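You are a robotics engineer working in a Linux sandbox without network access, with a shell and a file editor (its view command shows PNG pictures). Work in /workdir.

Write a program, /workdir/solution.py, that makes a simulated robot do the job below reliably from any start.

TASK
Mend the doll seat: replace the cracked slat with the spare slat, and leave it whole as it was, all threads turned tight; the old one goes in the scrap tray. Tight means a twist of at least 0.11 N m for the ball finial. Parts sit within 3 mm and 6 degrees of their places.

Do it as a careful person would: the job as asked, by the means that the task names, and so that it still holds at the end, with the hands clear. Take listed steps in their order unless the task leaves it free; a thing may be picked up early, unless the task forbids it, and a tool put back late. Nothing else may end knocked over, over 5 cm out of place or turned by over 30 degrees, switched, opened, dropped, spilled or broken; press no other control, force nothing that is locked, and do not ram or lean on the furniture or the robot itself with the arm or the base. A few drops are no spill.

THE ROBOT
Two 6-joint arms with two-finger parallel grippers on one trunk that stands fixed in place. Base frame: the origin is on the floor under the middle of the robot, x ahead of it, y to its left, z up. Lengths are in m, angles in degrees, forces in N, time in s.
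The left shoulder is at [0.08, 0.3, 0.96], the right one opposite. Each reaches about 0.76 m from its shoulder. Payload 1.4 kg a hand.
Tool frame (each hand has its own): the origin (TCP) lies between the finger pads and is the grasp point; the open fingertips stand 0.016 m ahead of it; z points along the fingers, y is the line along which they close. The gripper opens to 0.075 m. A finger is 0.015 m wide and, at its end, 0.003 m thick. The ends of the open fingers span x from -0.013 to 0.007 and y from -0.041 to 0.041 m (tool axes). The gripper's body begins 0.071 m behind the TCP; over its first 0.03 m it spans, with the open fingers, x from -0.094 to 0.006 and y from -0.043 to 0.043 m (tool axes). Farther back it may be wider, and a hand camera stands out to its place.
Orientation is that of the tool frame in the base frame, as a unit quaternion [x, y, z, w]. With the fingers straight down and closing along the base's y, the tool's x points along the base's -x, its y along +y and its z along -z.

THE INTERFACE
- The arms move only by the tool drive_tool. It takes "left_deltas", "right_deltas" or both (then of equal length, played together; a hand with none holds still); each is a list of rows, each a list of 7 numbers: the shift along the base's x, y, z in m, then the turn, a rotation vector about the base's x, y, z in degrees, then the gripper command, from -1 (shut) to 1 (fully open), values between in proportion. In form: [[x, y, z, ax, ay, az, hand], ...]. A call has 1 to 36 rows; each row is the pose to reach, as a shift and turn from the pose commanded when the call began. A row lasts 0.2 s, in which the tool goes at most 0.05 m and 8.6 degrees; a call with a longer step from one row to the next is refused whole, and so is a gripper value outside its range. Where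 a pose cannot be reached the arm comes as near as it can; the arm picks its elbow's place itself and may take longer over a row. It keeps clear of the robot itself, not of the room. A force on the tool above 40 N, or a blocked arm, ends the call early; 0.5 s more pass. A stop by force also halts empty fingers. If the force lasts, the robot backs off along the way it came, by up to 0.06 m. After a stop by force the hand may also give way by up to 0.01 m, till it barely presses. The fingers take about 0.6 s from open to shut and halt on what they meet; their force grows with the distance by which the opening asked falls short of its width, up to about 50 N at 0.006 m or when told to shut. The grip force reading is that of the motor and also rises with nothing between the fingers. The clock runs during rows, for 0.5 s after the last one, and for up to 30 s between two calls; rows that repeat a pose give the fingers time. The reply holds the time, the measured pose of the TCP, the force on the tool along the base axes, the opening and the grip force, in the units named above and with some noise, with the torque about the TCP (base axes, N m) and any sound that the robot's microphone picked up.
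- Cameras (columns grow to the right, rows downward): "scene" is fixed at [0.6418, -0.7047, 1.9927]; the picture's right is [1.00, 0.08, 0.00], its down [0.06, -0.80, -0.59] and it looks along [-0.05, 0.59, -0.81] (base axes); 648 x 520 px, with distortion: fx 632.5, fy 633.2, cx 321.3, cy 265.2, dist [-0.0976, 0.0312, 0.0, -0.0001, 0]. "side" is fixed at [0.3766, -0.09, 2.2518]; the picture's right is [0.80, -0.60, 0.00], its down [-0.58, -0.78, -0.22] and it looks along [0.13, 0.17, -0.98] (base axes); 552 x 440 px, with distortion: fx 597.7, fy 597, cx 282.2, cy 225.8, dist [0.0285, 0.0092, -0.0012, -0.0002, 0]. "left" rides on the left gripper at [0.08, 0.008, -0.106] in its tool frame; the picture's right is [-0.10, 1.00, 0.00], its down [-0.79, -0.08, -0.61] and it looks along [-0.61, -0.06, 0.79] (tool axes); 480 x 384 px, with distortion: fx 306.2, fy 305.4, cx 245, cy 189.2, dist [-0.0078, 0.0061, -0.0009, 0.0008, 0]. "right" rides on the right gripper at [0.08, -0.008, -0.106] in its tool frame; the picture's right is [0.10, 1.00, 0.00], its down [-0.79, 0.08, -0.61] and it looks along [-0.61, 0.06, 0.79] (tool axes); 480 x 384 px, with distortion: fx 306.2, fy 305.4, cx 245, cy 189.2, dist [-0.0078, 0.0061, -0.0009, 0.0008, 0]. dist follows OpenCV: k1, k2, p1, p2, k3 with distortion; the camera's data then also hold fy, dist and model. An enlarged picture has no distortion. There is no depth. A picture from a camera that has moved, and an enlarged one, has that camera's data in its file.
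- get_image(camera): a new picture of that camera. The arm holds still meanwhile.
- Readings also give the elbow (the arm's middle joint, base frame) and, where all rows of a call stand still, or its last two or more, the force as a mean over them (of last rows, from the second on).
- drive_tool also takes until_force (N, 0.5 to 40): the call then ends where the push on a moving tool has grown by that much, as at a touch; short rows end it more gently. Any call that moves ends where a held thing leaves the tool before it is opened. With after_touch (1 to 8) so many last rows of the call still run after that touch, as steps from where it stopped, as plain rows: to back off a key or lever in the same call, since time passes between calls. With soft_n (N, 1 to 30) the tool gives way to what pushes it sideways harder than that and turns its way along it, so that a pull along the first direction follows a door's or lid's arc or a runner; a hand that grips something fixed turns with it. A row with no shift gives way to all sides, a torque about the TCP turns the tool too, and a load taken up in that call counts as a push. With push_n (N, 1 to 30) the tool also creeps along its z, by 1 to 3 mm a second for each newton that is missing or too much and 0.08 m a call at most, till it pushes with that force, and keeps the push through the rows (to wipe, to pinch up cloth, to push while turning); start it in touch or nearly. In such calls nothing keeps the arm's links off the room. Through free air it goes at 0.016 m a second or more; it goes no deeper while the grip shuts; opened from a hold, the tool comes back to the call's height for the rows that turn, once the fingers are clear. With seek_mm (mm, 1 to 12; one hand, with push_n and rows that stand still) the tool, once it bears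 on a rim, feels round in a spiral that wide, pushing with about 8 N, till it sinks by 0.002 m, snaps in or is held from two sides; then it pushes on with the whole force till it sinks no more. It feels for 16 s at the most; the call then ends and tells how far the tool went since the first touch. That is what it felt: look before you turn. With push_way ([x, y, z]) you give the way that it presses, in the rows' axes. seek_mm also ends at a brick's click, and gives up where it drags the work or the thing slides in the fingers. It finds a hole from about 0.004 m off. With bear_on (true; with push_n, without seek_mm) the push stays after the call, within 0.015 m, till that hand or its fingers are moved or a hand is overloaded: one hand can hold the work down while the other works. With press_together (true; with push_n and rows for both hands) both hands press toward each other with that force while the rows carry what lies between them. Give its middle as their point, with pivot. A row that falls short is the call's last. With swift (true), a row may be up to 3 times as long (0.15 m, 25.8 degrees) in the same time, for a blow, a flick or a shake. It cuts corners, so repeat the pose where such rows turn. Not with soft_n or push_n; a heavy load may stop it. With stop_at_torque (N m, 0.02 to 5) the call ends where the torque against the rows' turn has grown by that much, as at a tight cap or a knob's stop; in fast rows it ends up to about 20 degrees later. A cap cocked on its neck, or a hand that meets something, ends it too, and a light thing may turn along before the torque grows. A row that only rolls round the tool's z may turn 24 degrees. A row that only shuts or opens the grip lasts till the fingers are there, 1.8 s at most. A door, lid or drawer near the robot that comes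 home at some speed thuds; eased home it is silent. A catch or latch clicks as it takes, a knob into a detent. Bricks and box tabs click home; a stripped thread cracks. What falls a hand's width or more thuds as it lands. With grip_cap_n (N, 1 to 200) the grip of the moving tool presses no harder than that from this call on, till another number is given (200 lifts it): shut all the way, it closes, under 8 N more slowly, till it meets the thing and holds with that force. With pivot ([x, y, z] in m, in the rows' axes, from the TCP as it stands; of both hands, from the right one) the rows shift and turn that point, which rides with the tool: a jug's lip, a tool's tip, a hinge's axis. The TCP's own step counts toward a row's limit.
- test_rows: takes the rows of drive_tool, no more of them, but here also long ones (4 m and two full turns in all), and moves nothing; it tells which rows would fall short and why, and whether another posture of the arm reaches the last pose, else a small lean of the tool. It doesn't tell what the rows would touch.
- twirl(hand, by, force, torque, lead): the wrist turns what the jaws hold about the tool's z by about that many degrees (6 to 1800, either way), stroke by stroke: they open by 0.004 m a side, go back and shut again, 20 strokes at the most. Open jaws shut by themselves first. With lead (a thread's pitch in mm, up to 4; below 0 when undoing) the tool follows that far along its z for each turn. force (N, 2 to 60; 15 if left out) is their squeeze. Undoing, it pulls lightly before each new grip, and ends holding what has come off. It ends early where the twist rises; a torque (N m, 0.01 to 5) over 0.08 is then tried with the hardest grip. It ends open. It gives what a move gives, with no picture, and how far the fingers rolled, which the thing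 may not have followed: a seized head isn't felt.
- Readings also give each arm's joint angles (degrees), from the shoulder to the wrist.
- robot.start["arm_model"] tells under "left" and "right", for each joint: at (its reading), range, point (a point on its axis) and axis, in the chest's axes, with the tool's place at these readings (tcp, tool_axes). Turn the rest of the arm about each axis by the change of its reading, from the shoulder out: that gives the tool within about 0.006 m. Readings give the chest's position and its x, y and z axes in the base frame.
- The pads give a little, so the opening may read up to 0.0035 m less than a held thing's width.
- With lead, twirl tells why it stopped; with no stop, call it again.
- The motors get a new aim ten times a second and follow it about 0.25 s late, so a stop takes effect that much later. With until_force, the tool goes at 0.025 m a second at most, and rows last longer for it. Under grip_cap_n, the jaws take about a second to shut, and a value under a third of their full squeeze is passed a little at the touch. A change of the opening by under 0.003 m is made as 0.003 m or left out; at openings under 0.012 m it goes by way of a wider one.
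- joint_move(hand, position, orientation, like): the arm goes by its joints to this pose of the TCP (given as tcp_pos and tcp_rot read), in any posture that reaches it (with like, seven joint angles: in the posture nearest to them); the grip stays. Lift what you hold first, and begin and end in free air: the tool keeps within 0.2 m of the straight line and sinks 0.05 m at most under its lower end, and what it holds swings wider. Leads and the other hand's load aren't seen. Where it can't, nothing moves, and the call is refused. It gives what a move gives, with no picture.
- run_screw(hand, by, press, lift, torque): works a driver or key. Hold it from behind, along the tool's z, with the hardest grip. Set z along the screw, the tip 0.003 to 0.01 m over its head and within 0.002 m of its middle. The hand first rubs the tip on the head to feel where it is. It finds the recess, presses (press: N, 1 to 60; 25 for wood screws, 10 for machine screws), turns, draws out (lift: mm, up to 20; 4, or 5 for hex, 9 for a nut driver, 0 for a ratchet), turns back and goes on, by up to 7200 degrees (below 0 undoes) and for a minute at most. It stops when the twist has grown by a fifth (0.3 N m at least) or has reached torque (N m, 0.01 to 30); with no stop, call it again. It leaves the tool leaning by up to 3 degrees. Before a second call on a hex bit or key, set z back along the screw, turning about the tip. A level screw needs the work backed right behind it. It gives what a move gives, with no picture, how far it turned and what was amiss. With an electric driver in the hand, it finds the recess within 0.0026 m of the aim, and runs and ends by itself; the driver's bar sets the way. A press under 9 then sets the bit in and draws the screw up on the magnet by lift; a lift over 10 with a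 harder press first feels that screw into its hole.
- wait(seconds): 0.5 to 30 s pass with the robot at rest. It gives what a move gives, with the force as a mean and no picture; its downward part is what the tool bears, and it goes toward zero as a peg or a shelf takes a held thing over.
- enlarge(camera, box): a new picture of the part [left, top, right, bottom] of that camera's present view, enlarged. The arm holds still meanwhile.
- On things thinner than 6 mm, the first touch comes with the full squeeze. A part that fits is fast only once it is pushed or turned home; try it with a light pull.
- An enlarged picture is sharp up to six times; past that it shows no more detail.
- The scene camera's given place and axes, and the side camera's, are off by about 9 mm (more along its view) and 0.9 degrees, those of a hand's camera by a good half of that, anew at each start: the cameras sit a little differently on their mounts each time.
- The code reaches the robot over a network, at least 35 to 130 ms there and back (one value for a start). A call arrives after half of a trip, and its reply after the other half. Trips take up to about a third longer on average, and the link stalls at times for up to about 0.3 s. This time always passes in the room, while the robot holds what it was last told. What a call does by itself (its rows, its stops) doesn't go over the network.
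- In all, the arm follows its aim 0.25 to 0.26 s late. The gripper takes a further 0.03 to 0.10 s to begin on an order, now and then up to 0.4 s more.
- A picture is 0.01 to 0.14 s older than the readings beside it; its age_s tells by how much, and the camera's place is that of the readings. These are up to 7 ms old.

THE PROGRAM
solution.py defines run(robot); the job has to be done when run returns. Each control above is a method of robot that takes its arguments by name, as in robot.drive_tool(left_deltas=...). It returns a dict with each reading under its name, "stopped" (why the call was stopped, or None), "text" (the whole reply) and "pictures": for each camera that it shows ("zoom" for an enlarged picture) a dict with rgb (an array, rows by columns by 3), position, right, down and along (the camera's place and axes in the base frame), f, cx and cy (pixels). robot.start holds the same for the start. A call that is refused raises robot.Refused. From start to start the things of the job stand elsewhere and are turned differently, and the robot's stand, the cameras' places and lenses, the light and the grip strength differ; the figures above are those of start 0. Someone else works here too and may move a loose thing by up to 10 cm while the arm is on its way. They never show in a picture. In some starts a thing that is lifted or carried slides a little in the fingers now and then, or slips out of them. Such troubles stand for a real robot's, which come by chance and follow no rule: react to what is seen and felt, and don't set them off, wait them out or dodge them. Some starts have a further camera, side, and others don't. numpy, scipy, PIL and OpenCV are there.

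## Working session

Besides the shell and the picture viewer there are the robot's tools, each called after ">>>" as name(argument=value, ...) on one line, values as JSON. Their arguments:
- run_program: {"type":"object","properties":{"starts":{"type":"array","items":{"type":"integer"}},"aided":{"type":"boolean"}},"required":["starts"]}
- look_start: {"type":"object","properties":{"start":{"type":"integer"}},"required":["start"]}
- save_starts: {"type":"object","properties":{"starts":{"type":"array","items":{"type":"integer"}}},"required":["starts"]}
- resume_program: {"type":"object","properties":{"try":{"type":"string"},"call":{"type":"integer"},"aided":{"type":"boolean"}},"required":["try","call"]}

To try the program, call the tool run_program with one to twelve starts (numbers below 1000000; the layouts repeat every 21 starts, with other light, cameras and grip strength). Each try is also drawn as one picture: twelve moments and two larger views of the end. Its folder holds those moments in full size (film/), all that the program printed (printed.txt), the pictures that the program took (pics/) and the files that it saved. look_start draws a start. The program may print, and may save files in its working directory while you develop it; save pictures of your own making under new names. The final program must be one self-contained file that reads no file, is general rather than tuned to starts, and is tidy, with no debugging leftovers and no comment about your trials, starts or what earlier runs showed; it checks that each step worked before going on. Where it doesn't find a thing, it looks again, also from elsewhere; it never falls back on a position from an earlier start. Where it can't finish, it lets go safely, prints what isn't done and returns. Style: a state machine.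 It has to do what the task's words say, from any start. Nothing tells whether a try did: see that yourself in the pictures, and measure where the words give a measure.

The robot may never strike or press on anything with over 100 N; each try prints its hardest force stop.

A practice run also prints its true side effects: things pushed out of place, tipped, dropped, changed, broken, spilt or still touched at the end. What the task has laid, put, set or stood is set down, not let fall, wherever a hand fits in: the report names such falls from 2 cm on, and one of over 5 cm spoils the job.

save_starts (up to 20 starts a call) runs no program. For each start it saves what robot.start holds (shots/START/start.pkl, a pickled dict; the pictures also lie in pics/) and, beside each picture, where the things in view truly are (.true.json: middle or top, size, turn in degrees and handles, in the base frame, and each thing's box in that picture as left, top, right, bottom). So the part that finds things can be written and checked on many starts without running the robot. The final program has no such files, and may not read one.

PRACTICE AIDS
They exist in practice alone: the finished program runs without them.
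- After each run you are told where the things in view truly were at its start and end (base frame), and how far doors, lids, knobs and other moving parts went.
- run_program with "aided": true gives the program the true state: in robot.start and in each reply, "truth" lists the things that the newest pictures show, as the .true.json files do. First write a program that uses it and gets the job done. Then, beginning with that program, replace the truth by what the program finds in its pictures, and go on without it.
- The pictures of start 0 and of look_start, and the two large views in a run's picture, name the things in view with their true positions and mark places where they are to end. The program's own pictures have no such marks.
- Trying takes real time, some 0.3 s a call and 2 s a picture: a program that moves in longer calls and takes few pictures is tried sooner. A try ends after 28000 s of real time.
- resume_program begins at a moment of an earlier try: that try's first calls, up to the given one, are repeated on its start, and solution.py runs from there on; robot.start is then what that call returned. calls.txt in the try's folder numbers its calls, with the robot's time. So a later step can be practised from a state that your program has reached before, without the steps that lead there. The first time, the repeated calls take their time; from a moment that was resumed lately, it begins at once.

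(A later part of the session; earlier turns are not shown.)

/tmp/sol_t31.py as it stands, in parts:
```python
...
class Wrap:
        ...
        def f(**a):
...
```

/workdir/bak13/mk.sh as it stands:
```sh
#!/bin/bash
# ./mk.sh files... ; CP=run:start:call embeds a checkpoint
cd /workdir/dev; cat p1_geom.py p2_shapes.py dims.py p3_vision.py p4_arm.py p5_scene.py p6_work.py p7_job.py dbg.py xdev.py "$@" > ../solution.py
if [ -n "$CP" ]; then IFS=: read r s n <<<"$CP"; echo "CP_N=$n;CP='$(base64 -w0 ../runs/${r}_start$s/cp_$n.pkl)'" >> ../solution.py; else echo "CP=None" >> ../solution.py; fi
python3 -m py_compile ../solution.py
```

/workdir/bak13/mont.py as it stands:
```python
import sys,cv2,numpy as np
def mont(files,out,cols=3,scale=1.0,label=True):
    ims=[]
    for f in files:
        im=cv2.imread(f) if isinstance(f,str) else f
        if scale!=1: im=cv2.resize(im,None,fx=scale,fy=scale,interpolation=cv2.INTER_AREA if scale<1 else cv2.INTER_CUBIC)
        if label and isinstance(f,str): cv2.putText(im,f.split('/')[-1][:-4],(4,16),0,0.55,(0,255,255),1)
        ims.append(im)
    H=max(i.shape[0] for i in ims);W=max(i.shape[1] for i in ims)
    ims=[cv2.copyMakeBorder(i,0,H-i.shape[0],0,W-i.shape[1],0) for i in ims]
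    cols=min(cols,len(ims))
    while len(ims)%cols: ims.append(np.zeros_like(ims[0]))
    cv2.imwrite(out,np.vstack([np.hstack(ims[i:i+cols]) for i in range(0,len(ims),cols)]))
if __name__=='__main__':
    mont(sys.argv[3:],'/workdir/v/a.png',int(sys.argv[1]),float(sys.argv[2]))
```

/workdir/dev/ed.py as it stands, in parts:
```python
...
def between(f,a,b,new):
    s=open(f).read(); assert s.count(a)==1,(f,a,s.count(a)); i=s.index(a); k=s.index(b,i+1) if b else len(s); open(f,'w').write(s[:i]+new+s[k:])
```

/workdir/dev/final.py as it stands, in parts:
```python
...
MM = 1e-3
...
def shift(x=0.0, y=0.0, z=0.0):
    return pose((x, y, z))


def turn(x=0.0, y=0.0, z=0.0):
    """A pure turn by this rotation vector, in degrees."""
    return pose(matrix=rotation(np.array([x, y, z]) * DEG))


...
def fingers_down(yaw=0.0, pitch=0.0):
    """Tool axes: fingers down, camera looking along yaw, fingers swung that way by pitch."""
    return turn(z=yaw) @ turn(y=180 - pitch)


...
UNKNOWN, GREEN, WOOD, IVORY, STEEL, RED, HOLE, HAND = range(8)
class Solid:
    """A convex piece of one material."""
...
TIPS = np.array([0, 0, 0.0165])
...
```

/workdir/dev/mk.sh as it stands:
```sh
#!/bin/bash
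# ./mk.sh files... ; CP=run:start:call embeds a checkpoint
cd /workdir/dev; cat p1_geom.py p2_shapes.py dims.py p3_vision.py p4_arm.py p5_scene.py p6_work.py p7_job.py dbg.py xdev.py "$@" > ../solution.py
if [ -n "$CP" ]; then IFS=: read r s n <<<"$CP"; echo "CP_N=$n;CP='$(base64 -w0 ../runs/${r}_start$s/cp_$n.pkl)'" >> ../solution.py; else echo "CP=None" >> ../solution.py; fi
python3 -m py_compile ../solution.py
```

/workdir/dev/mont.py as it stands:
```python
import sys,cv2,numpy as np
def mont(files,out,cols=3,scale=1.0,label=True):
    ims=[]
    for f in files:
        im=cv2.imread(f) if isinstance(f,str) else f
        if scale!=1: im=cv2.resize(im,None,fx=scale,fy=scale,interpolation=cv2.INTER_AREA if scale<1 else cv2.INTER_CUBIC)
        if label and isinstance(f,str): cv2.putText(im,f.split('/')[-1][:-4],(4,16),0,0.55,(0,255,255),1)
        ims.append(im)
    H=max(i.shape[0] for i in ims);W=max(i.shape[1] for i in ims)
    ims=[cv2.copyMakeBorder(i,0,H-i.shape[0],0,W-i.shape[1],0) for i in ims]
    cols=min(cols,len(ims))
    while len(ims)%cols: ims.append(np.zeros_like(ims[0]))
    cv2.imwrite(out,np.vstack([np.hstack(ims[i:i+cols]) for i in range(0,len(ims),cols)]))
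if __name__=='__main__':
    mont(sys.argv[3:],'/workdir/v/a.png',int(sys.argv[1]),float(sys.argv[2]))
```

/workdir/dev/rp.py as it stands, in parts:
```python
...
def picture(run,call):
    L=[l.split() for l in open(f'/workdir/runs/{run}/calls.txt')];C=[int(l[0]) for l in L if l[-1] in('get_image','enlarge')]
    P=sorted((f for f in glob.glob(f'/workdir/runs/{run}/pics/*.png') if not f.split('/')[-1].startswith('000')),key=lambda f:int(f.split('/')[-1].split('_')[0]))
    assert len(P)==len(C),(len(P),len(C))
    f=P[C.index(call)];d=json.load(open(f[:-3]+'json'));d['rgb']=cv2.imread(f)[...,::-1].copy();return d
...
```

```bash
cd /workdir/dev; python3 - <<'E'
from ed import *
between('dims.py','    halves = [Solid(','    crest = plate','''    plan = (0, 11), (82, 11), (84, 9)
    halves = [Solid([(end * x, side * y, z) for x, y in plan for side in (-1, 1) for z in (0, 14)], GREEN)
              for end in (-1, 1)]
''')
between('p5_scene.py','    return [turn(z=sense) @ tips @','\n\ndef ball_grip','''    choices = product((0, 13, -13), (15, 0, 30, 42), aheads, (0, 180), (0, 180))
    return [turn(z=sense) @ tips @ turn(z=yaw) @ shift(ahead * MM) @ turn(x=lean) @ fingers_down(0, pitch)
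            @ shift(*-TIPS) for lean, pitch, ahead, yaw, sense in choices]
''')
E
python3 fin.py; python3 lint.py; ./mk.sh e26.py; cp ../solution.py /tmp/sol_t31.py; cp final.py ../solution.py; cat t31.py | head -80; (timeout 500 python3 t54.py 0 > /tmp/a0.txt 2>&1 &) ; timeout 500 python3 t54.py 1 > /tmp/a1.txt 2>&1; sleep 10; cat /tmp/a0.txt /tmp/a1.txt | cut -c1-200
```

```text
2653 lines
[]
unused globals []
unused attrs set()
unused locals guesses {'score'}
[]
import sys,pickle,time
exec(open('/tmp/sol_t31.py').read())
def note(*a): pass
def log(*a): pass
from ortho import things,get
class Fake:
    class Refused(Exception): pass
    def __init__(s,n): s.start=pickle.load(open(f'/workdir/shots/{n}/start.pkl','rb'))
def permits(arm,tools):
    sg=1 if arm.side=='left' else -1
    return all(arm.room(t)>2 and np.hypot(t[0,3]-.06,t[1,3]-.3*sg)>(.157 if sg*azimuth(arm,t[:3,3])<35 else .225) for t in tools)
Arm.permits=permits
def take(w,part,grip): w.arm.body.place(part.world@grip);w.hold(part);part.kind is FINIALS or w.square_up(part,grip)
def set_down(w,part,place): w.aloft(place@part.grip);part.place(place);w.scene.put_aside(part)
def fly(w,goal): w.aloft(goal);w.arm.body.place(goal)
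def home(w,part,h=None): w.scene.put_home(part);part.tight=True
def unscrew(w,f): p,a,b=w.sweep(f);assert b-a>=30;take(w,f,ball_grip(b-heading(f.world),p))
def slide(w,place): w.scene.seat.place(place)
def tray(w,s): s.hang(SCRAPPED,None,None)
nop=lambda *a,**k:None
for k,f in dict(take=take,take_over=take,set_down=set_down,fly=fly,slide_home=home,start_thread=home,unscrew=unscrew,slide_seat=slide,lay_in_tray=tray,lift=nop,measure=nop,withdraw=nop,rest=nop,enter=nop,perch=nop,draw_out=nop,face_seat=nop,examine=lambda w,p:setattr(p,'unsure',False)).items(): setattr(Worker,k,f)
Scene.gauge=nop
def inspect(j): j.inspected=True
Job.inspect=inspect
def world(n,crack):
    j=Job(Fake(n));sc=j.scene;T=things(n)
    for b,k in((sc.seat,'top rail'),(sc.stand,'slat stand'),(sc.tray,'scrap')):
        t=get(T,k);b.place(on_table(*t.get('centre',t.get('top'))[:2],t['yaw']),None,b.sigma);b.known=True
    sc.spare.place(sc.stand.world@shift(0,-.03,.009));sc.spare.known=True;j.seat_place=sc.seat.world
    sc.finials.sort(key=lambda part: np.linalg.norm(part.world[:3, 3] - j.left.arm.chain.points[0]))
    j.cracked=sc.slats[crack];sc.spare.home=j.cracked.home;return j
def short(st): return st[0].__name__[:4]+''.join(':'+''.join(w[0] for w in a.name.split()) for a in st[1:])
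def play(n,crack,rng=None,verbose=False):
    j=world(n,crack);sc=j.scene;seq=[];when=rng.integers(0,12) if rng else -1;k=0;what=None
    while (st:=j.next_step()) and len(seq)<70:
        if j.left.load:
            if k==when:
                p=j.left.load
                for _ in range(99):
                    c=sc.seat.world[:2,3]*(u:=rng.random())+(1-u)*carry(sc.stand.world,[0,.2,0])[:2]+rng.normal(0,.06,2)
                    F=on_table(*c,rng.uniform(0,360))@p.kind.lying
                    if clearance([Body(F,p.shape)],[t for t in sc.things if t is not p])>.003 and clearance([Body(F,p.shape)],[Body(sc.seat.world,[block((-82,82),(-131,13),(0,60),WOOD)])])>0: break
                p.place(F);sc.put_aside(p);seq=['DROP'];what=p.name,c.round(2),round(np.hypot(c[0]-.06,c[1]-.3),2),round(1e3*clearance([p],[t for t in sc.things if t is not p],.1));k+=1;continue
            k+=1
        seq.append(short(st))
        try: st[0](*st[1:])
        except Trouble as e: return False,what,seq,e
    return st is None,what,seq,None
if __name__=='__main__':
  if sys.argv[1]=='plain':
    for n in range(21):
        t=time.time();ok,_,seq,e=play(n,0);print(n,ok,len(seq),e,round(time.time()-t),seq[-3:] if not ok else '',flush=True)
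  else:
    for i in range(int(sys.argv[1]),int(sys.argv[2])):
        rng=np.random.default_rng(i);ok,what,seq,e=play(i%21,0,rng);print(i,ok,what,' '.join(seq[1:7]),e or '',flush=True)
0 True 29 rf[-20, 310]r25 lf[40, 310]r71 tr[40, 245]r34 ts[40, 200]r35 ms[40, 160]r36 ss[0, 127]r39 
2 True 27 rf[180, 190]r23 lf[180, 250]r64 tr[40, 245]r28 ts[40, 200]r33 ms[40, 160]r33 
4 True 29 rf[180, 190]r39 lf[40, 310]r62 tr[40, 245]r50 ts[40, 200]r53 ms[40, 160]r44 ss[0, 127]r49 
6 True 27 rf[180, 190]r26 lf[180, 250]r65 tr[40, 245]r26 ts[40, 200]r25 ms[40, 160]r25 
8 True 29 rf[180, 190]r33 lf[180, 250]r41 tr[40, 245]r44 ts[40, 200]r46 ms[40, 160]r48 ss[0, 127]r56 
10 True 29 rf[180, 190]r34 lf[180, 250]r71 tr[40, 245]r35 ts[40, 200]r35 ms[40, 160]r36 ss[0, 127]r51 
12 True 27 rf[90, 60]r60 lf[180, 190]r66 tr[40, 200]r30 ts[40, 160]r35 ms[0, 127]r30 
14 True 27 rf[180, 190]r41 lf[180, 250]r61 tr[40, 245]r32 ts[40, 200]r36 ms[40, 160]r37 
16 True 29 rf[180, 190]r33 lf[40, 310]r70 tr[40, 245]r50 ts[40, 200]r53 ms[40, 160]r51 ss[0, 127]r56 
18 True 29 rf[180, 190]r37 lf[40, 310]r29 tr[40, 245]r47 ts[40, 200]r49 ms[40, 160]r48 ss[0, 127]r53 
20 True 27 rf[90, 60]r58 lf[180, 190]r61 tr[40, 245]r28 ts[40, 200]r40 ms[40, 160]r46 
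1 True 29 rf[180, 190]r50 lf[40, 310]r62 tr[40, 245]r54 ts[40, 200]r57 ms[40, 160]r50 ss[0, 127]r54 
3 True 27 rf[180, 190]r24 lf[40, 310]r64 tr[40, 245]r44 ts[40, 200]r53 ms[40, 160]r59 
5 True 29 rf[180, 190]r35 lf[180, 250]r43 tr[40, 245]r41 ts[40, 200]r43 ms[40, 160]r45 ss[0, 127]r55 
7 True 29 rf[180, 190]r38 lf[180, 250]r64 tr[40, 245]r37 ts[40, 200]r38 ms[40, 160]r39 ss[0, 127]r51 
9 True 29 rf[180, 190]r40 lf[40, 310]r58 tr[40, 245]r52 ts[40, 200]r50 ms[40, 160]r41 ss[0, 127]r49 
11 True 27 rf[180, 190]r34 lf[180, 250]r70 tr[40, 245]r33 ts[40, 200]r34 ms[40, 160]r35 
13 True 29 rf[180, 250]r27 lf[40, 310]r72 tr[40, 245]r40 ts[40, 200]r42 ms[40, 160]r43 ss[0, 127]r27 
15 True 27 rf[-20, 310]r23 lf[180, 190]r19 tr[40, 245]r43 ts[40, 200]r51 ms[40, 160]r53 
17 True 30 rf[90, 60]r51 lf[180, 250]r54 tr[40, 245]r30 ts[40, 200]r29 ms[40, 160]r30 ss[-20, 127]r39 
19 True 29 rf[90, 0]r32 lf[110, 310]r61 tr[40, 245]r23 ts[40, 200]r23 ms[40, 160]r22 ss[0, 127]r49 
```

```bash
cd /workdir; mkdir -p bak17; cp dev/*.py dev/mk.sh bak17/; cmp solution.py dev/final.py
```

```text
(no output)
```

>>> run_program(starts=[88,89,90,91,92,93,94,95,96,97,99,108])

```text
start 88: the program ran to its end; ended at 2322 s after 1490 calls; force stops 0; side effects: none; picture: runs/074_start88/film.png
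truly, at the start (base frame, m): doll seat frame middle [0.444, 0.078, 0.815], turned 2.0 degrees; spare slat middle [0.199, 0.287, 0.746], turned -37.0 degrees; back slat middle [0.442, 0.137, 0.835], turned 2.0 degrees; back slat middle [0.442, 0.137, 0.869], turned 2.0 degrees; top rail middle [0.442, 0.137, 0.903], turned 2.0 degrees; ball finial middle [0.37, 0.134, 0.916], turned 2.0 degrees; ball finial middle [0.514, 0.14, 0.916], turned 2.0 degrees; cracked slat middle [0.442, 0.137, 0.801], turned 2.0 degrees; scrap top [0.636, -0.122, 0.724], turned -56.0 degrees; slat stand middle [0.216, 0.311, 0.73], turned -37.0 degrees; scrap tray middle [0.636, -0.122, 0.737], turned -56.0 degrees
truly, at the end (base frame, m): doll seat frame middle [0.459, 0.101, 0.815], turned -3.0 degrees; spare slat middle [0.463, 0.16, 0.801], turned -3.0 degrees; back slat middle [0.462, 0.16, 0.835], turned -3.0 degrees; back slat middle [0.462, 0.161, 0.869], turned -3.0 degrees; top rail middle [0.462, 0.161, 0.903], turned -3.0 degrees; ball finial middle [0.391, 0.165, 0.916], turned 88.0 degrees; ball finial middle [0.534, 0.156, 0.916], turned 63.0 degrees; cracked slat middle [0.638, -0.127, 0.741], turned 120.0 degrees; scrap top [0.634, -0.125, 0.724], turned -56.0 degrees; slat stand middle [0.217, 0.311, 0.73], turned -37.0 degrees; scrap tray middle [0.634, -0.125, 0.737], turned -56.0 degrees
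Done: the seat is mended.

start 89: the program ran to its end; ended at 2080 s after 1276 calls; force stops 0; side effects: none; picture: runs/074_start89/film.png
truly, at the start (base frame, m): doll seat frame middle [0.385, 0.087, 0.815], turned -16.0 degrees; spare slat middle [0.209, 0.315, 0.746], turned -54.0 degrees; back slat middle [0.401, 0.144, 0.835], turned -16.0 degrees; back slat middle [0.401, 0.144, 0.869], turned -16.0 degrees; top rail middle [0.401, 0.144, 0.903], turned -16.0 degrees; ball finial middle [0.332, 0.164, 0.916], turned -16.0 degrees; ball finial middle [0.471, 0.124, 0.916], turned -16.0 degrees; cracked slat middle [0.401, 0.144, 0.801], turned -16.0 degrees; slat stand middle [0.233, 0.332, 0.73], turned -54.0 degrees; scrap tray middle [0.601, -0.091, 0.737], turned -34.0 degrees
truly, at the end (base frame, m): 
Done: the seat is mended.

start 90: the program ran to its end; ended at 2190 s after 1398 calls; force stops 0; side effects: none; picture: runs/074_start90/film.png
truly, at the start (base frame, m): doll seat frame middle [0.484, 0.177, 0.815], turned 4.0 degrees; spare slat middle [0.235, 0.44, 0.746], turned -61.0 degrees; back slat middle [0.48, 0.236, 0.835], turned 4.0 degrees; back slat middle [0.48, 0.236, 0.869], turned 4.0 degrees; top rail middle [0.48, 0.236, 0.903], turned 4.0 degrees; ball finial middle [0.408, 0.231, 0.916], turned 4.0 degrees; ball finial middle [0.552, 0.241, 0.916], turned 4.0 degrees; cracked slat middle [0.48, 0.236, 0.801], turned 4.0 degrees; scrap top [0.676, -0.037, 0.724], turned -77.0 degrees; slat stand middle [0.262, 0.455, 0.73], turned -61.0 degrees; scrap tray middle [0.676, -0.037, 0.737], turned -77.0 degrees
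truly, at the end (base frame, m): doll seat frame middle [0.487, 0.204, 0.815], turned 1.0 degrees; spare slat middle [0.485, 0.263, 0.801], turned 1.0 degrees; back slat middle [0.486, 0.263, 0.835], turned 1.0 degrees; back slat middle [0.486, 0.263, 0.869], turned 1.0 degrees; top rail middle [0.485, 0.262, 0.903], turned 1.0 degrees; ball finial middle [0.414, 0.262, 0.916], turned 101.0 degrees; ball finial middle [0.558, 0.264, 0.916], turned 73.0 degrees; cracked slat middle [0.688, -0.037, 0.728], turned 111.0 degrees; scrap top [0.682, -0.035, 0.724], turned -77.0 degrees; slat stand middle [0.262, 0.455, 0.73], turned -60.0 degrees
Done: the seat is mended.

start 91: the program ran to its end; ended at 2297 s after 1521 calls; force stops 0; side effects: none; picture: runs/074_start91/film.png
truly, at the start (base frame, m): doll seat frame middle [0.445, 0.078, 0.815], turned -17.0 degrees; spare slat middle [0.194, 0.344, 0.746], turned -53.0 degrees; back slat middle [0.463, 0.134, 0.835], turned -17.0 degrees; back slat middle [0.463, 0.134, 0.869], turned -17.0 degrees; top rail middle [0.463, 0.134, 0.903], turned -17.0 degrees; ball finial middle [0.394, 0.156, 0.916], turned -17.0 degrees; ball finial middle [0.532, 0.113, 0.916], turned -17.0 degrees; cracked slat middle [0.463, 0.134, 0.801], turned -17.0 degrees; scrap top [0.646, -0.096, 0.724], turned -84.0 degrees; slat stand middle [0.218, 0.362, 0.73], turned -53.0 degrees; scrap tray middle [0.646, -0.096, 0.737], turned -84.0 degrees
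truly, at the end (base frame, m): doll seat frame middle [0.453, 0.093, 0.815], turned -26.0 degrees; spare slat middle [0.478, 0.147, 0.801], turned -26.0 degrees; back slat middle [0.479, 0.147, 0.835], turned -26.0 degrees; back slat middle [0.479, 0.147, 0.869], turned -26.0 degrees; top rail middle [0.478, 0.146, 0.903], turned -26.0 degrees; ball finial middle [0.414, 0.178, 0.916], turned 78.0 degrees; ball finial middle [0.544, 0.115, 0.916], turned 31.0 degrees; cracked slat middle [0.672, -0.117, 0.728], turned 109.0 degrees; scrap top [0.648, -0.095, 0.724], turned -84.0 degrees; slat stand middle [0.219, 0.363, 0.73], turned -53.0 degrees; scrap tray middle [0.648, -0.095, 0.737], turned -84.0 degrees
Done: the seat is mended.

start 92: the program ran to its end; ended at 2223 s after 1387 calls; force stops 0; side effects: none; picture: runs/074_start92/film.png
truly, at the start (base frame, m): doll seat frame middle [0.371, 0.044, 0.815], turned -8.0 degrees; spare slat middle [0.217, 0.318, 0.746], turned -47.0 degrees; back slat middle [0.379, 0.103, 0.835], turned -8.0 degrees; back slat middle [0.379, 0.103, 0.869], turned -8.0 degrees; top rail middle [0.379, 0.103, 0.903], turned -8.0 degrees; ball finial middle [0.308, 0.113, 0.916], turned -8.0 degrees; ball finial middle [0.451, 0.092, 0.916], turned -8.0 degrees; cracked slat middle [0.379, 0.103, 0.801], turned -8.0 degrees; scrap top [0.601, -0.12, 0.724], turned -50.0 degrees; slat stand middle [0.239, 0.339, 0.73], turned -47.0 degrees; scrap tray middle [0.601, -0.12, 0.737], turned -50.0 degrees
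truly, at the end (base frame, m): doll seat frame middle [0.376, 0.048, 0.815], turned -11.0 degrees; spare slat middle [0.386, 0.106, 0.801], turned -11.0 degrees; back slat middle [0.387, 0.107, 0.835], turned -11.0 degrees; back slat middle [0.386, 0.106, 0.869], turned -11.0 degrees; top rail middle [0.387, 0.106, 0.903], turned -11.0 degrees; ball finial middle [0.316, 0.12, 0.916], turned 90.0 degrees; ball finial middle [0.458, 0.093, 0.916], turned 89.0 degrees; cracked slat middle [0.605, -0.136, 0.741], turned 123.0 degrees; scrap top [0.597, -0.124, 0.724], turned -49.0 degrees; slat stand middle [0.24, 0.339, 0.73], turned -47.0 degrees; glue bottle middle [0.245, 0.839, 1.106], turned -45.0 degrees; scrap tray middle [0.597, -0.124, 0.737], turned -49.0 degrees
Done: the seat is mended.

start 93: the program ran to its end; ended at 2604 s after 1628 calls; force stops 0; side effects: none; picture: runs/074_start93/film.png
truly, at the start (base frame, m): doll seat frame middle [0.404, 0.051, 0.815], turned -10.0 degrees; spare slat middle [0.196, 0.278, 0.746], turned -32.0 degrees; back slat middle [0.414, 0.109, 0.835], turned -10.0 degrees; back slat middle [0.414, 0.109, 0.869], turned -10.0 degrees; top rail middle [0.414, 0.109, 0.903], turned -10.0 degrees; ball finial middle [0.343, 0.121, 0.916], turned -10.0 degrees; ball finial middle [0.485, 0.096, 0.916], turned -10.0 degrees; cracked slat middle [0.414, 0.109, 0.801], turned -10.0 degrees; scrap top [0.622, -0.154, 0.724], turned -61.0 degrees; slat stand middle [0.212, 0.304, 0.73], turned -32.0 degrees; scrap tray middle [0.622, -0.154, 0.737], turned -61.0 degrees
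truly, at the end (base frame, m): 
fetch: the right finial is not to be seen
search: the right finial is not to be seen
search: the right finial is not to be seen
search: the right finial is not to be seen
search: the right finial is not to be seen
search: the right finial is not to be seen
Not done: the right finial is not in its place; the right finial is not tight

start 94: the program ran to its end; ended at 2351 s after 1556 calls; force stops 0; side effects: none; picture: runs/074_start94/film.png
truly, at the start (base frame, m): doll seat frame middle [0.393, 0.081, 0.815], turned -80.0 degrees; back slat middle [0.451, 0.091, 0.835], turned -80.0 degrees; back slat middle [0.451, 0.091, 0.869], turned -80.0 degrees; top rail middle [0.451, 0.091, 0.903], turned -80.0 degrees; ball finial middle [0.438, 0.162, 0.916], turned -80.0 degrees; ball finial middle [0.464, 0.021, 0.916], turned -80.0 degrees; cracked slat middle [0.451, 0.091, 0.801], turned -80.0 degrees; scrap top [0.671, -0.062, 0.724], turned -37.0 degrees; slat stand middle [0.224, 0.406, 0.73], turned -48.0 degrees; scrap tray middle [0.671, -0.062, 0.737], turned -37.0 degrees
truly, at the end (base frame, m): doll seat frame middle [0.4, 0.077, 0.815], turned -72.0 degrees; spare slat middle [0.456, 0.094, 0.801], turned -73.0 degrees; back slat middle [0.456, 0.094, 0.835], turned -72.0 degrees; back slat middle [0.457, 0.095, 0.869], turned -72.0 degrees; top rail middle [0.457, 0.094, 0.903], turned -72.0 degrees; ball finial middle [0.435, 0.163, 0.916], turned 1.0 degrees; ball finial middle [0.479, 0.026, 0.916], turned -51.0 degrees; cracked slat middle [0.67, -0.057, 0.728], turned 119.0 degrees; scrap top [0.671, -0.062, 0.724], turned -38.0 degrees; slat stand middle [0.224, 0.407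, 0.73], turned -48.0 degrees
Done: the seat is mended.

start 95: the program ran to its end; ended at 2859 s after 1752 calls; force stops 0; side effects: none; picture: runs/074_start95/film.png
truly, at the start (base frame, m): doll seat frame middle [0.436, 0.141, 0.815], turned -60.0 degrees; spare slat middle [0.209, 0.38, 0.746], turned -54.0 degrees; back slat middle [0.487, 0.171, 0.835], turned -60.0 degrees; back slat middle [0.487, 0.171, 0.869], turned -60.0 degrees; top rail middle [0.487, 0.171, 0.903], turned -60.0 degrees; ball finial middle [0.451, 0.233, 0.916], turned -60.0 degrees; ball finial middle [0.524, 0.109, 0.916], turned -60.0 degrees; cracked slat middle [0.487, 0.171, 0.801], turned -60.0 degrees; scrap top [0.664, -0.035, 0.724], turned -7.0 degrees; slat stand middle [0.233, 0.398, 0.73], turned -54.0 degrees; scrap tray middle [0.664, -0.035, 0.737], turned -7.0 degrees
truly, at the end (base frame, m): doll seat frame middle [0.427, 0.136, 0.815], turned -60.0 degrees; spare slat middle [0.478, 0.165, 0.801], turned -60.0 degrees; back slat middle [0.478, 0.165, 0.835], turned -60.0 degrees; back slat middle [0.478, 0.165, 0.869], turned -60.0 degrees; top rail middle [0.477, 0.164, 0.903], turned -60.0 degrees; ball finial middle [0.441, 0.227, 0.916], turned 40.0 degrees; ball finial middle [0.514, 0.103, 0.916], turned 28.0 degrees; cracked slat middle [0.67, -0.044, 0.728], turned 115.0 degrees; scrap top [0.664, -0.035, 0.724], turned -7.0 degrees; slat stand middle [0.234, 0.398, 0.73], turned -54.0 degrees
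fetch: the left finial is not to be seen
fetch: the left finial is not between the fingers
fetch: the left finial is not to be seen
Done: the seat is mended.

start 96: the program ran to its end; ended at 2677 s after 1946 calls; force stops 0; side effects: none; picture: runs/074_start96/film.png
truly, at the start (base frame, m): doll seat frame middle [0.456, 0.121, 0.815], turned -70.0 degrees; spare slat middle [0.311, 0.411, 0.746], turned -58.0 degrees; back slat middle [0.512, 0.141, 0.835], turned -70.0 degrees; back slat middle [0.512, 0.141, 0.869], turned -70.0 degrees; top rail middle [0.512, 0.141, 0.903], turned -70.0 degrees; ball finial middle [0.487, 0.209, 0.916], turned -70.0 degrees; ball finial middle [0.537, 0.073, 0.916], turned -70.0 degrees; cracked slat middle [0.512, 0.141, 0.801], turned -70.0 degrees; scrap top [0.715, 0.013, 0.724], turned -45.0 degrees; slat stand middle [0.336, 0.427, 0.73], turned -58.0 degrees
truly, at the end (base frame, m): doll seat frame middle [0.461, 0.123, 0.815], turned -65.0 degrees; spare slat middle [0.515, 0.147, 0.801], turned -65.0 degrees; back slat middle [0.515, 0.147, 0.835], turned -65.0 degrees; back slat middle [0.515, 0.147, 0.869], turned -65.0 degrees; top rail middle [0.514, 0.148, 0.903], turned -65.0 degrees; ball finial middle [0.484, 0.213, 0.916], turned 37.0 degrees; ball finial middle [0.545, 0.082, 0.916], turned -72.0 degrees; cracked slat middle [0.704, -0.019, 0.728], turned 110.0 degrees; scrap top [0.709, 0.006, 0.724], turned -44.0 degrees; slat stand middle [0.337, 0.427, 0.73], turned -58.0 degrees
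Done: the seat is mended.

start 97: the program ran to its end; ended at 2096 s after 1344 calls; force stops 0; side effects: none; picture: runs/074_start97/film.png
truly, at the start (base frame, m): doll seat frame middle [0.411, 0.13, 0.815], turned -63.0 degrees; spare slat middle [0.21, 0.308, 0.746], turned -60.0 degrees; back slat middle [0.464, 0.157, 0.835], turned -63.0 degrees; back slat middle [0.464, 0.157, 0.869], turned -63.0 degrees; top rail middle [0.464, 0.157, 0.903], turned -63.0 degrees; ball finial middle [0.431, 0.221, 0.916], turned -63.0 degrees; ball finial middle [0.497, 0.094, 0.916], turned -63.0 degrees; cracked slat middle [0.464, 0.157, 0.801], turned -63.0 degrees; scrap top [0.632, -0.151, 0.724], turned -40.0 degrees; slat stand middle [0.236, 0.323, 0.73], turned -60.0 degrees; scrap tray middle [0.632, -0.151, 0.737], turned -40.0 degrees
truly, at the end (base frame, m): doll seat frame middle [0.417, 0.128, 0.815], turned -62.0 degrees; spare slat middle [0.468, 0.156, 0.801], turned -62.0 degrees; back slat middle [0.469, 0.155, 0.835], turned -62.0 degrees; back slat middle [0.469, 0.156, 0.869], turned -62.0 degrees; top rail middle [0.468, 0.155, 0.903], turned -62.0 degrees; ball finial middle [0.435, 0.219, 0.916], turned -88.0 degrees; ball finial middle [0.503, 0.092, 0.916], turned -23.0 degrees; cracked slat middle [0.637, -0.146, 0.728], turned -67.0 degrees; scrap top [0.632, -0.151, 0.724], turned -40.0 degrees; slat stand middle [0.237, 0.324, 0.73], turned -59.0 degrees; scrap tray middle [0.632, -0.151, 0.737], turned -40.0 degrees
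Done: the seat is mended.

start 99: the program ran to its end; ended at 2280 s after 1570 calls; force stops 0; side effects: none; picture: runs/074_start99/film.png
truly, at the start (base frame, m): doll seat frame middle [0.485, 0.122, 0.815], turned -7.0 degrees; spare slat middle [0.275, 0.286, 0.746], turned -52.0 degrees; back slat middle [0.493, 0.18, 0.835], turned -7.0 degrees; back slat middle [0.493, 0.18, 0.869], turned -7.0 degrees; top rail middle [0.493, 0.18, 0.903], turned -7.0 degrees; ball finial middle [0.421, 0.189, 0.916], turned -7.0 degrees; ball finial middle [0.564, 0.171, 0.916], turned -7.0 degrees; cracked slat middle [0.493, 0.18, 0.801], turned -7.0 degrees; scrap top [0.76, -0.163, 0.724], turned -45.0 degrees; slat stand middle [0.298, 0.304, 0.73], turned -52.0 degrees; scrap tray middle [0.76, -0.163, 0.737], turned -45.0 degrees
truly, at the end (base frame, m): doll seat frame middle [0.49, 0.127, 0.815], turned -10.0 degrees; spare slat middle [0.5, 0.184, 0.801], turned -10.0 degrees; back slat middle [0.499, 0.185, 0.835], turned -10.0 degrees; back slat middle [0.499, 0.185, 0.869], turned -10.0 degrees; top rail middle [0.499, 0.184, 0.903], turned -10.0 degrees; ball finial middle [0.429, 0.197, 0.916], turned 99.0 degrees; ball finial middle [0.571, 0.173, 0.916], turned -43.0 degrees; cracked slat middle [0.778, -0.164, 0.728], turned 87.0 degrees; scrap top [0.762, -0.164, 0.724], turned -45.0 degrees; glue bottle middle [0.351, 0.803, 1.106], turned -45.0 degrees; slat stand middle [0.299, 0.305, 0.73], turned -52.0 degrees
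fit: the left arm cannot reach [0.482 0.182 0.914]
recover: the left arm cannot reach [0.481 0.182 0.931]
Done: the seat is mended.

start 108: the program ran to its end; ended at 2144 s after 1352 calls; force stops 0; side effects: none; picture: runs/074_start108/film.png
truly, at the start (base frame, m): doll seat frame middle [0.446, 0.089, 0.815], turned -19.0 degrees; spare slat middle [0.291, 0.289, 0.746], turned -40.0 degrees; back slat middle [0.465, 0.145, 0.835], turned -19.0 degrees; back slat middle [0.465, 0.145, 0.869], turned -19.0 degrees; top rail middle [0.465, 0.145, 0.903], turned -19.0 degrees; ball finial middle [0.396, 0.168, 0.916], turned -19.0 degrees; ball finial middle [0.533, 0.122, 0.916], turned -19.0 degrees; cracked slat middle [0.465, 0.145, 0.801], turned -19.0 degrees; scrap top [0.737, -0.176, 0.724], turned -66.0 degrees; slat stand middle [0.311, 0.312, 0.73], turned -40.0 degrees; scrap tray middle [0.737, -0.176, 0.737], turned -66.0 degrees
truly, at the end (base frame, m): doll seat frame middle [0.446, 0.095, 0.815], turned -20.0 degrees; spare slat middle [0.466, 0.151, 0.801], turned -20.0 degrees; back slat middle [0.466, 0.151, 0.835], turned -19.0 degrees; back slat middle [0.466, 0.151, 0.869], turned -20.0 degrees; top rail middle [0.465, 0.151, 0.903], turned -20.0 degrees; ball finial middle [0.398, 0.175, 0.916], turned 86.0 degrees; ball finial middle [0.534, 0.127, 0.916], turned 30.0 degrees; cracked slat middle [0.733, -0.18, 0.728], turned 92.0 degrees; scrap top [0.736, -0.176, 0.724], turned -66.0 degrees; glue bottle middle [0.351, 0.803, 1.106], turned -45.0 degrees; slat stand middle [0.311, 0.313, 0.73], turned -40.0 degrees
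park: the left arm cannot reach [0.577 0.345 0.764]
Done: the seat is mended.
```

View /workdir/runs/074_start93/film.png

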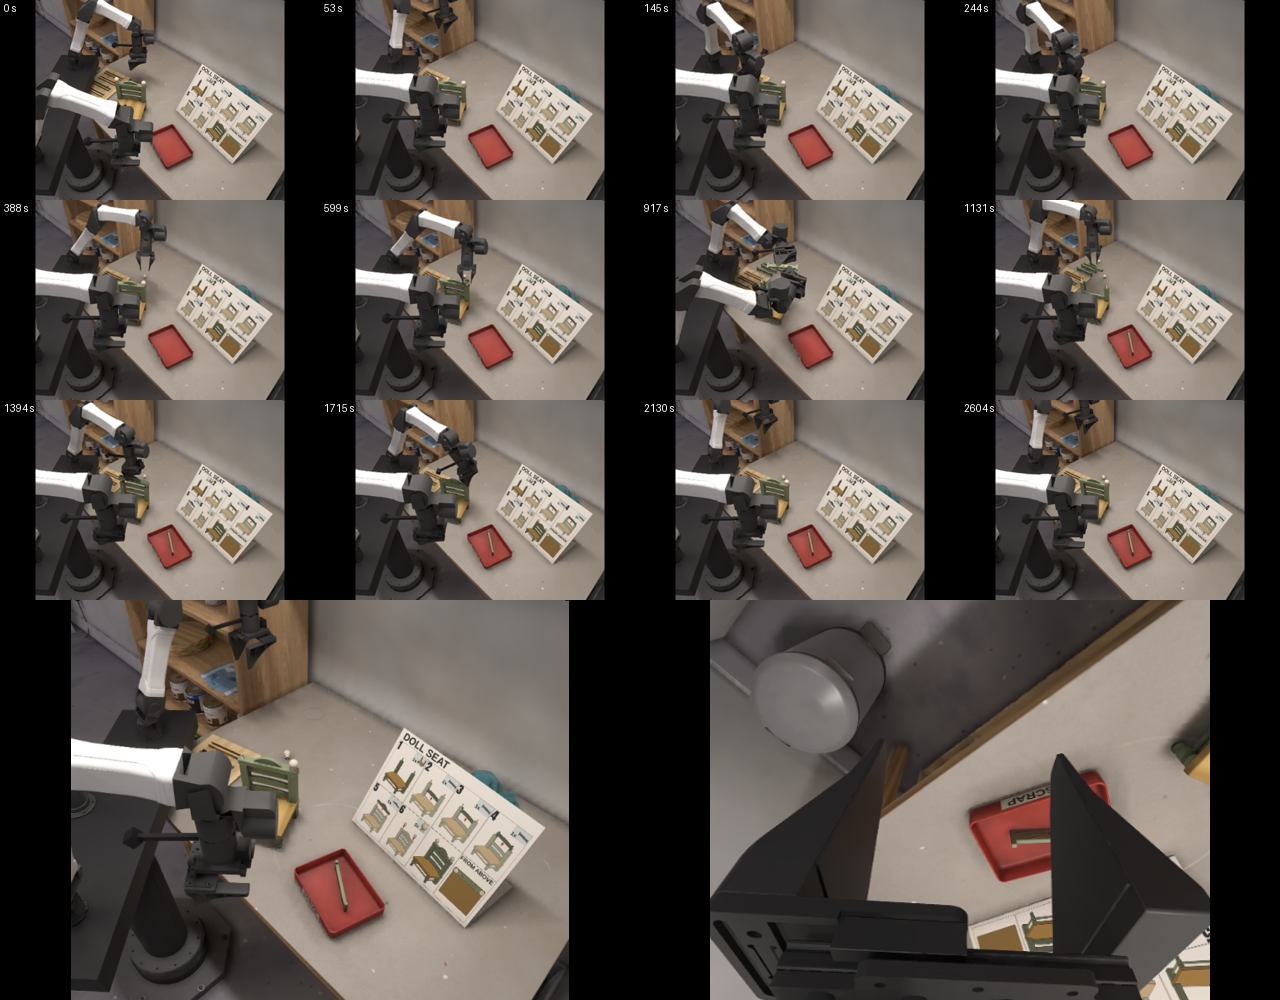

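```bash
cd /workdir/runs/074_start93; ls . film; cat printed.txt; tail -330 calls.txt | awk '{print $1,$2,$NF}' | grep -n -E "get_image|enlarge" | head -20; ls pics | sort -n | tail -130 | head -50 | tr '\n' ' '; cat /workdir/dev/pm.py
```

```text
.:
calls.txt
film
film.png
pics
printed.txt
solution.py

film:
00_0s.png
01_53s.png
02_145s.png
03_244s.png
04_388s.png
05_599s.png
06_917s.png
07_1131s.png
08_1394s.png
09_1715s.png
10_2130s.png
11_2604s.png
fetch: the right finial is not to be seen
search: the right finial is not to be seen
search: the right finial is not to be seen
search: the right finial is not to be seen
search: the right finial is not to be seen
search: the right finial is not to be seen
Not done: the right finial is not in its place; the right finial is not tight
1:1299 1949.1 get_image
4:1302 1951.9 get_image
17:1315 2001.1 get_image
20:1318 2006.1 get_image
23:1321 2009.6 get_image
26:1324 2013.2 get_image
29:1327 2018.2 get_image
32:1330 2022.7 get_image
35:1333 2026.5 get_image
38:1336 2032.7 get_image
41:1339 2037.3 get_image
44:1342 2041.6 get_image
47:1345 2047.1 get_image
50:1348 2052.4 get_image
56:1354 2065.8 get_image
59:1357 2068.7 get_image
62:1360 2071.3 get_image
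65:1363 2075.4 get_image
68:1366 2078.2 get_image
71:1369 2082.3 get_image
1426_right.json 1426_right.png 1429_right.json 1429_right.png 1432_right.json 1432_right.png 1435_right.json 1435_right.png 1438_right.json 1438_right.png 1452_left.json 1452_left.png 1455_left.json 1455_left.png 1458_left.json 1458_left.png 1461_left.json 1461_left.png 1464_left.json 1464_left.png 1467_left.json 1467_left.png 1470_left.json 1470_left.png 1473_left.json 1473_left.png 1476_left.json 1476_left.png 1479_left.json 1479_left.png 1482_left.json 1482_left.png 1485_left.json 1485_left.png 1491_right.json 1491_right.png 1494_right.json 1494_right.png 1497_right.json 1497_right.png 1500_right.json 1500_right.png 1503_right.json 1503_right.png 1506_right.json 1506_right.png 1509_right.json 1509_right.png 1512_right.json 1512_right.png # pm.py run cols calls...  raw pictures of a clean run
import sys,cv2,glob;sys.path.insert(0,'/workdir/dev')
from mont import mont
ims=[]
for n in sys.argv[3:]:
    f=glob.glob(f'/workdir/runs/{sys.argv[1]}/pics/{int(n):03d}_*.png')[0];i=cv2.resize(cv2.imread(f),(480,384))[:300].copy();cv2.putText(i,n,(4,16),0,.55,(0,255,255),1);ims.append(i)
mont(ims,'/workdir/v/a.png',int(sys.argv[2]))
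```

```bash
cd /workdir/dev; python3 pm.py 074_start93 4 1299 1302 1315 1318 1321 1324 1327 1330 1333 1336 1339 1342 1345 1348 1363 1366; sed -n 1290,1320p ../runs/074_start93/calls.txt | tr '\n' ';'
```

```text
1290 1939.5 s get_image;1291 1941.5 s drive_tool;1292 1942.3 s joint_move;1293 1942.3 s get_image;1294 1944.1 s drive_tool;1295 1944.9 s joint_move;1296 1945.0 s get_image;1297 1948.2 s drive_tool;1298 1949.0 s joint_move;1299 1949.1 s get_image;1300 1951.1 s drive_tool;1301 1951.9 s joint_move;1302 1951.9 s get_image;1303 1956.3 s drive_tool;1304 1957.2 s joint_move;1305 1988.3 s drive_tool;1306 1990.7 s drive_tool;1307 1992.3 s drive_tool;1308 1993.1 s joint_move;1309 1994.3 s drive_tool;1310 1996.5 s drive_tool;1311 1998.1 s drive_tool;1312 1998.9 s joint_move;1313 2000.2 s drive_tool;1314 2001.0 s joint_move;1315 2001.1 s get_image;1316 2005.3 s drive_tool;1317 2006.1 s joint_move;1318 2006.1 s get_image;1319 2008.7 s drive_tool;1320 2009.5 s joint_move;Traceback (most recent call last):
  File "/workdir/dev/pm.py", line 6, in <module>
    f=glob.glob(f'/workdir/runs/{sys.argv[1]}/pics/{int(n):03d}_*.png')[0];i=cv2.resize(cv2.imread(f),(480,384))[:300].copy();cv2.putText(i,n,(4,16),0,.55,(0,255,255),1);ims.append(i)
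      ~~~~~~~~~~~~~~~~~~~~~~~~~~~~~~~~~~~~~~~~~~~~~~~~~~~~~~~~~~~~~~~~~^^^
IndexError: list index out of range
```

View /workdir/v/a.png

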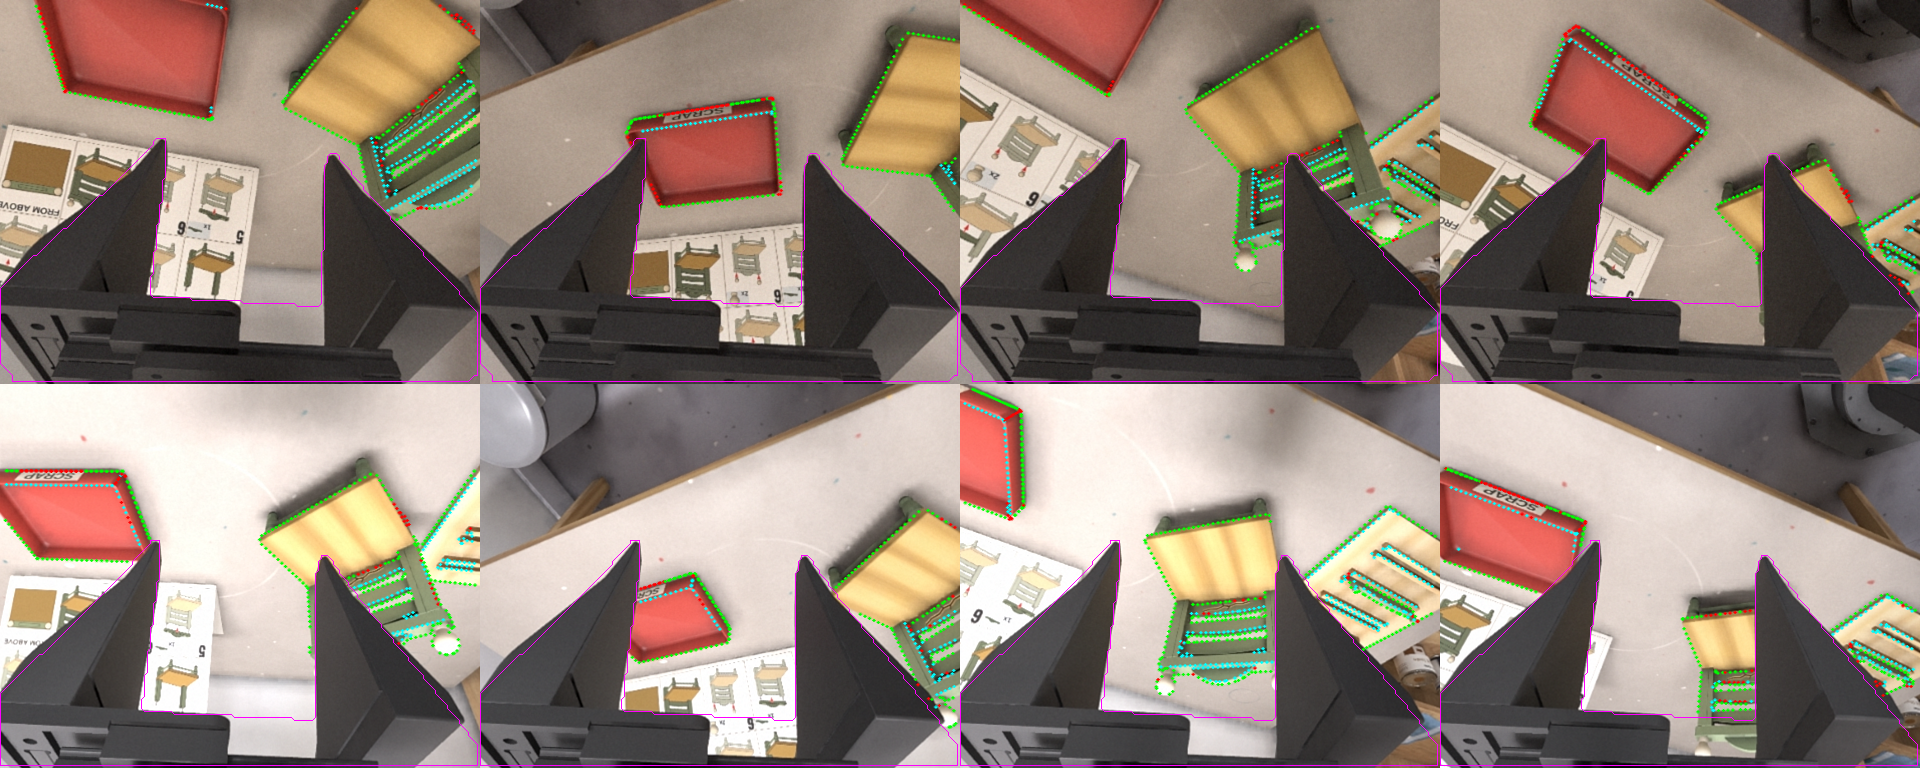

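```bash
cd /workdir/dev; cat > pm.py <<'E'
# pm.py run cols calls...  raw pictures of a clean run (a-b = all picture calls in range)
import sys,cv2,glob;sys.path.insert(0,'/workdir/dev')
from mont import mont
run=sys.argv[1]
L=[l.split() for l in open(f'/workdir/runs/{run}/calls.txt')];C=[int(l[0]) for l in L if l[-1] in('get_image','enlarge')]
P=sorted((f for f in glob.glob(f'/workdir/runs/{run}/pics/*.png') if not f.split('/')[-1].startswith('000')),key=lambda f:int(f.split('/')[-1].split('_')[0]))
print(len(C),len(P))
ims=[]
for a in sys.argv[3:]:
    lo,hi=map(int,(a+'-'+a).split('-')[:2]) if '-' not in a else map(int,a.split('-'))
    for n in C:
        if lo<=n<=hi:
            i=cv2.resize(cv2.imread(P[C.index(n)]),(480,384))[:300].copy();cv2.putText(i,str(n),(4,16),0,.55,(0,255,255),1);ims.append(i)
mont(ims,'/workdir/v/a.png',int(sys.argv[2]))
E
python3 pm.py 074_start93 4 1284-1342
```

```text
508 508
```

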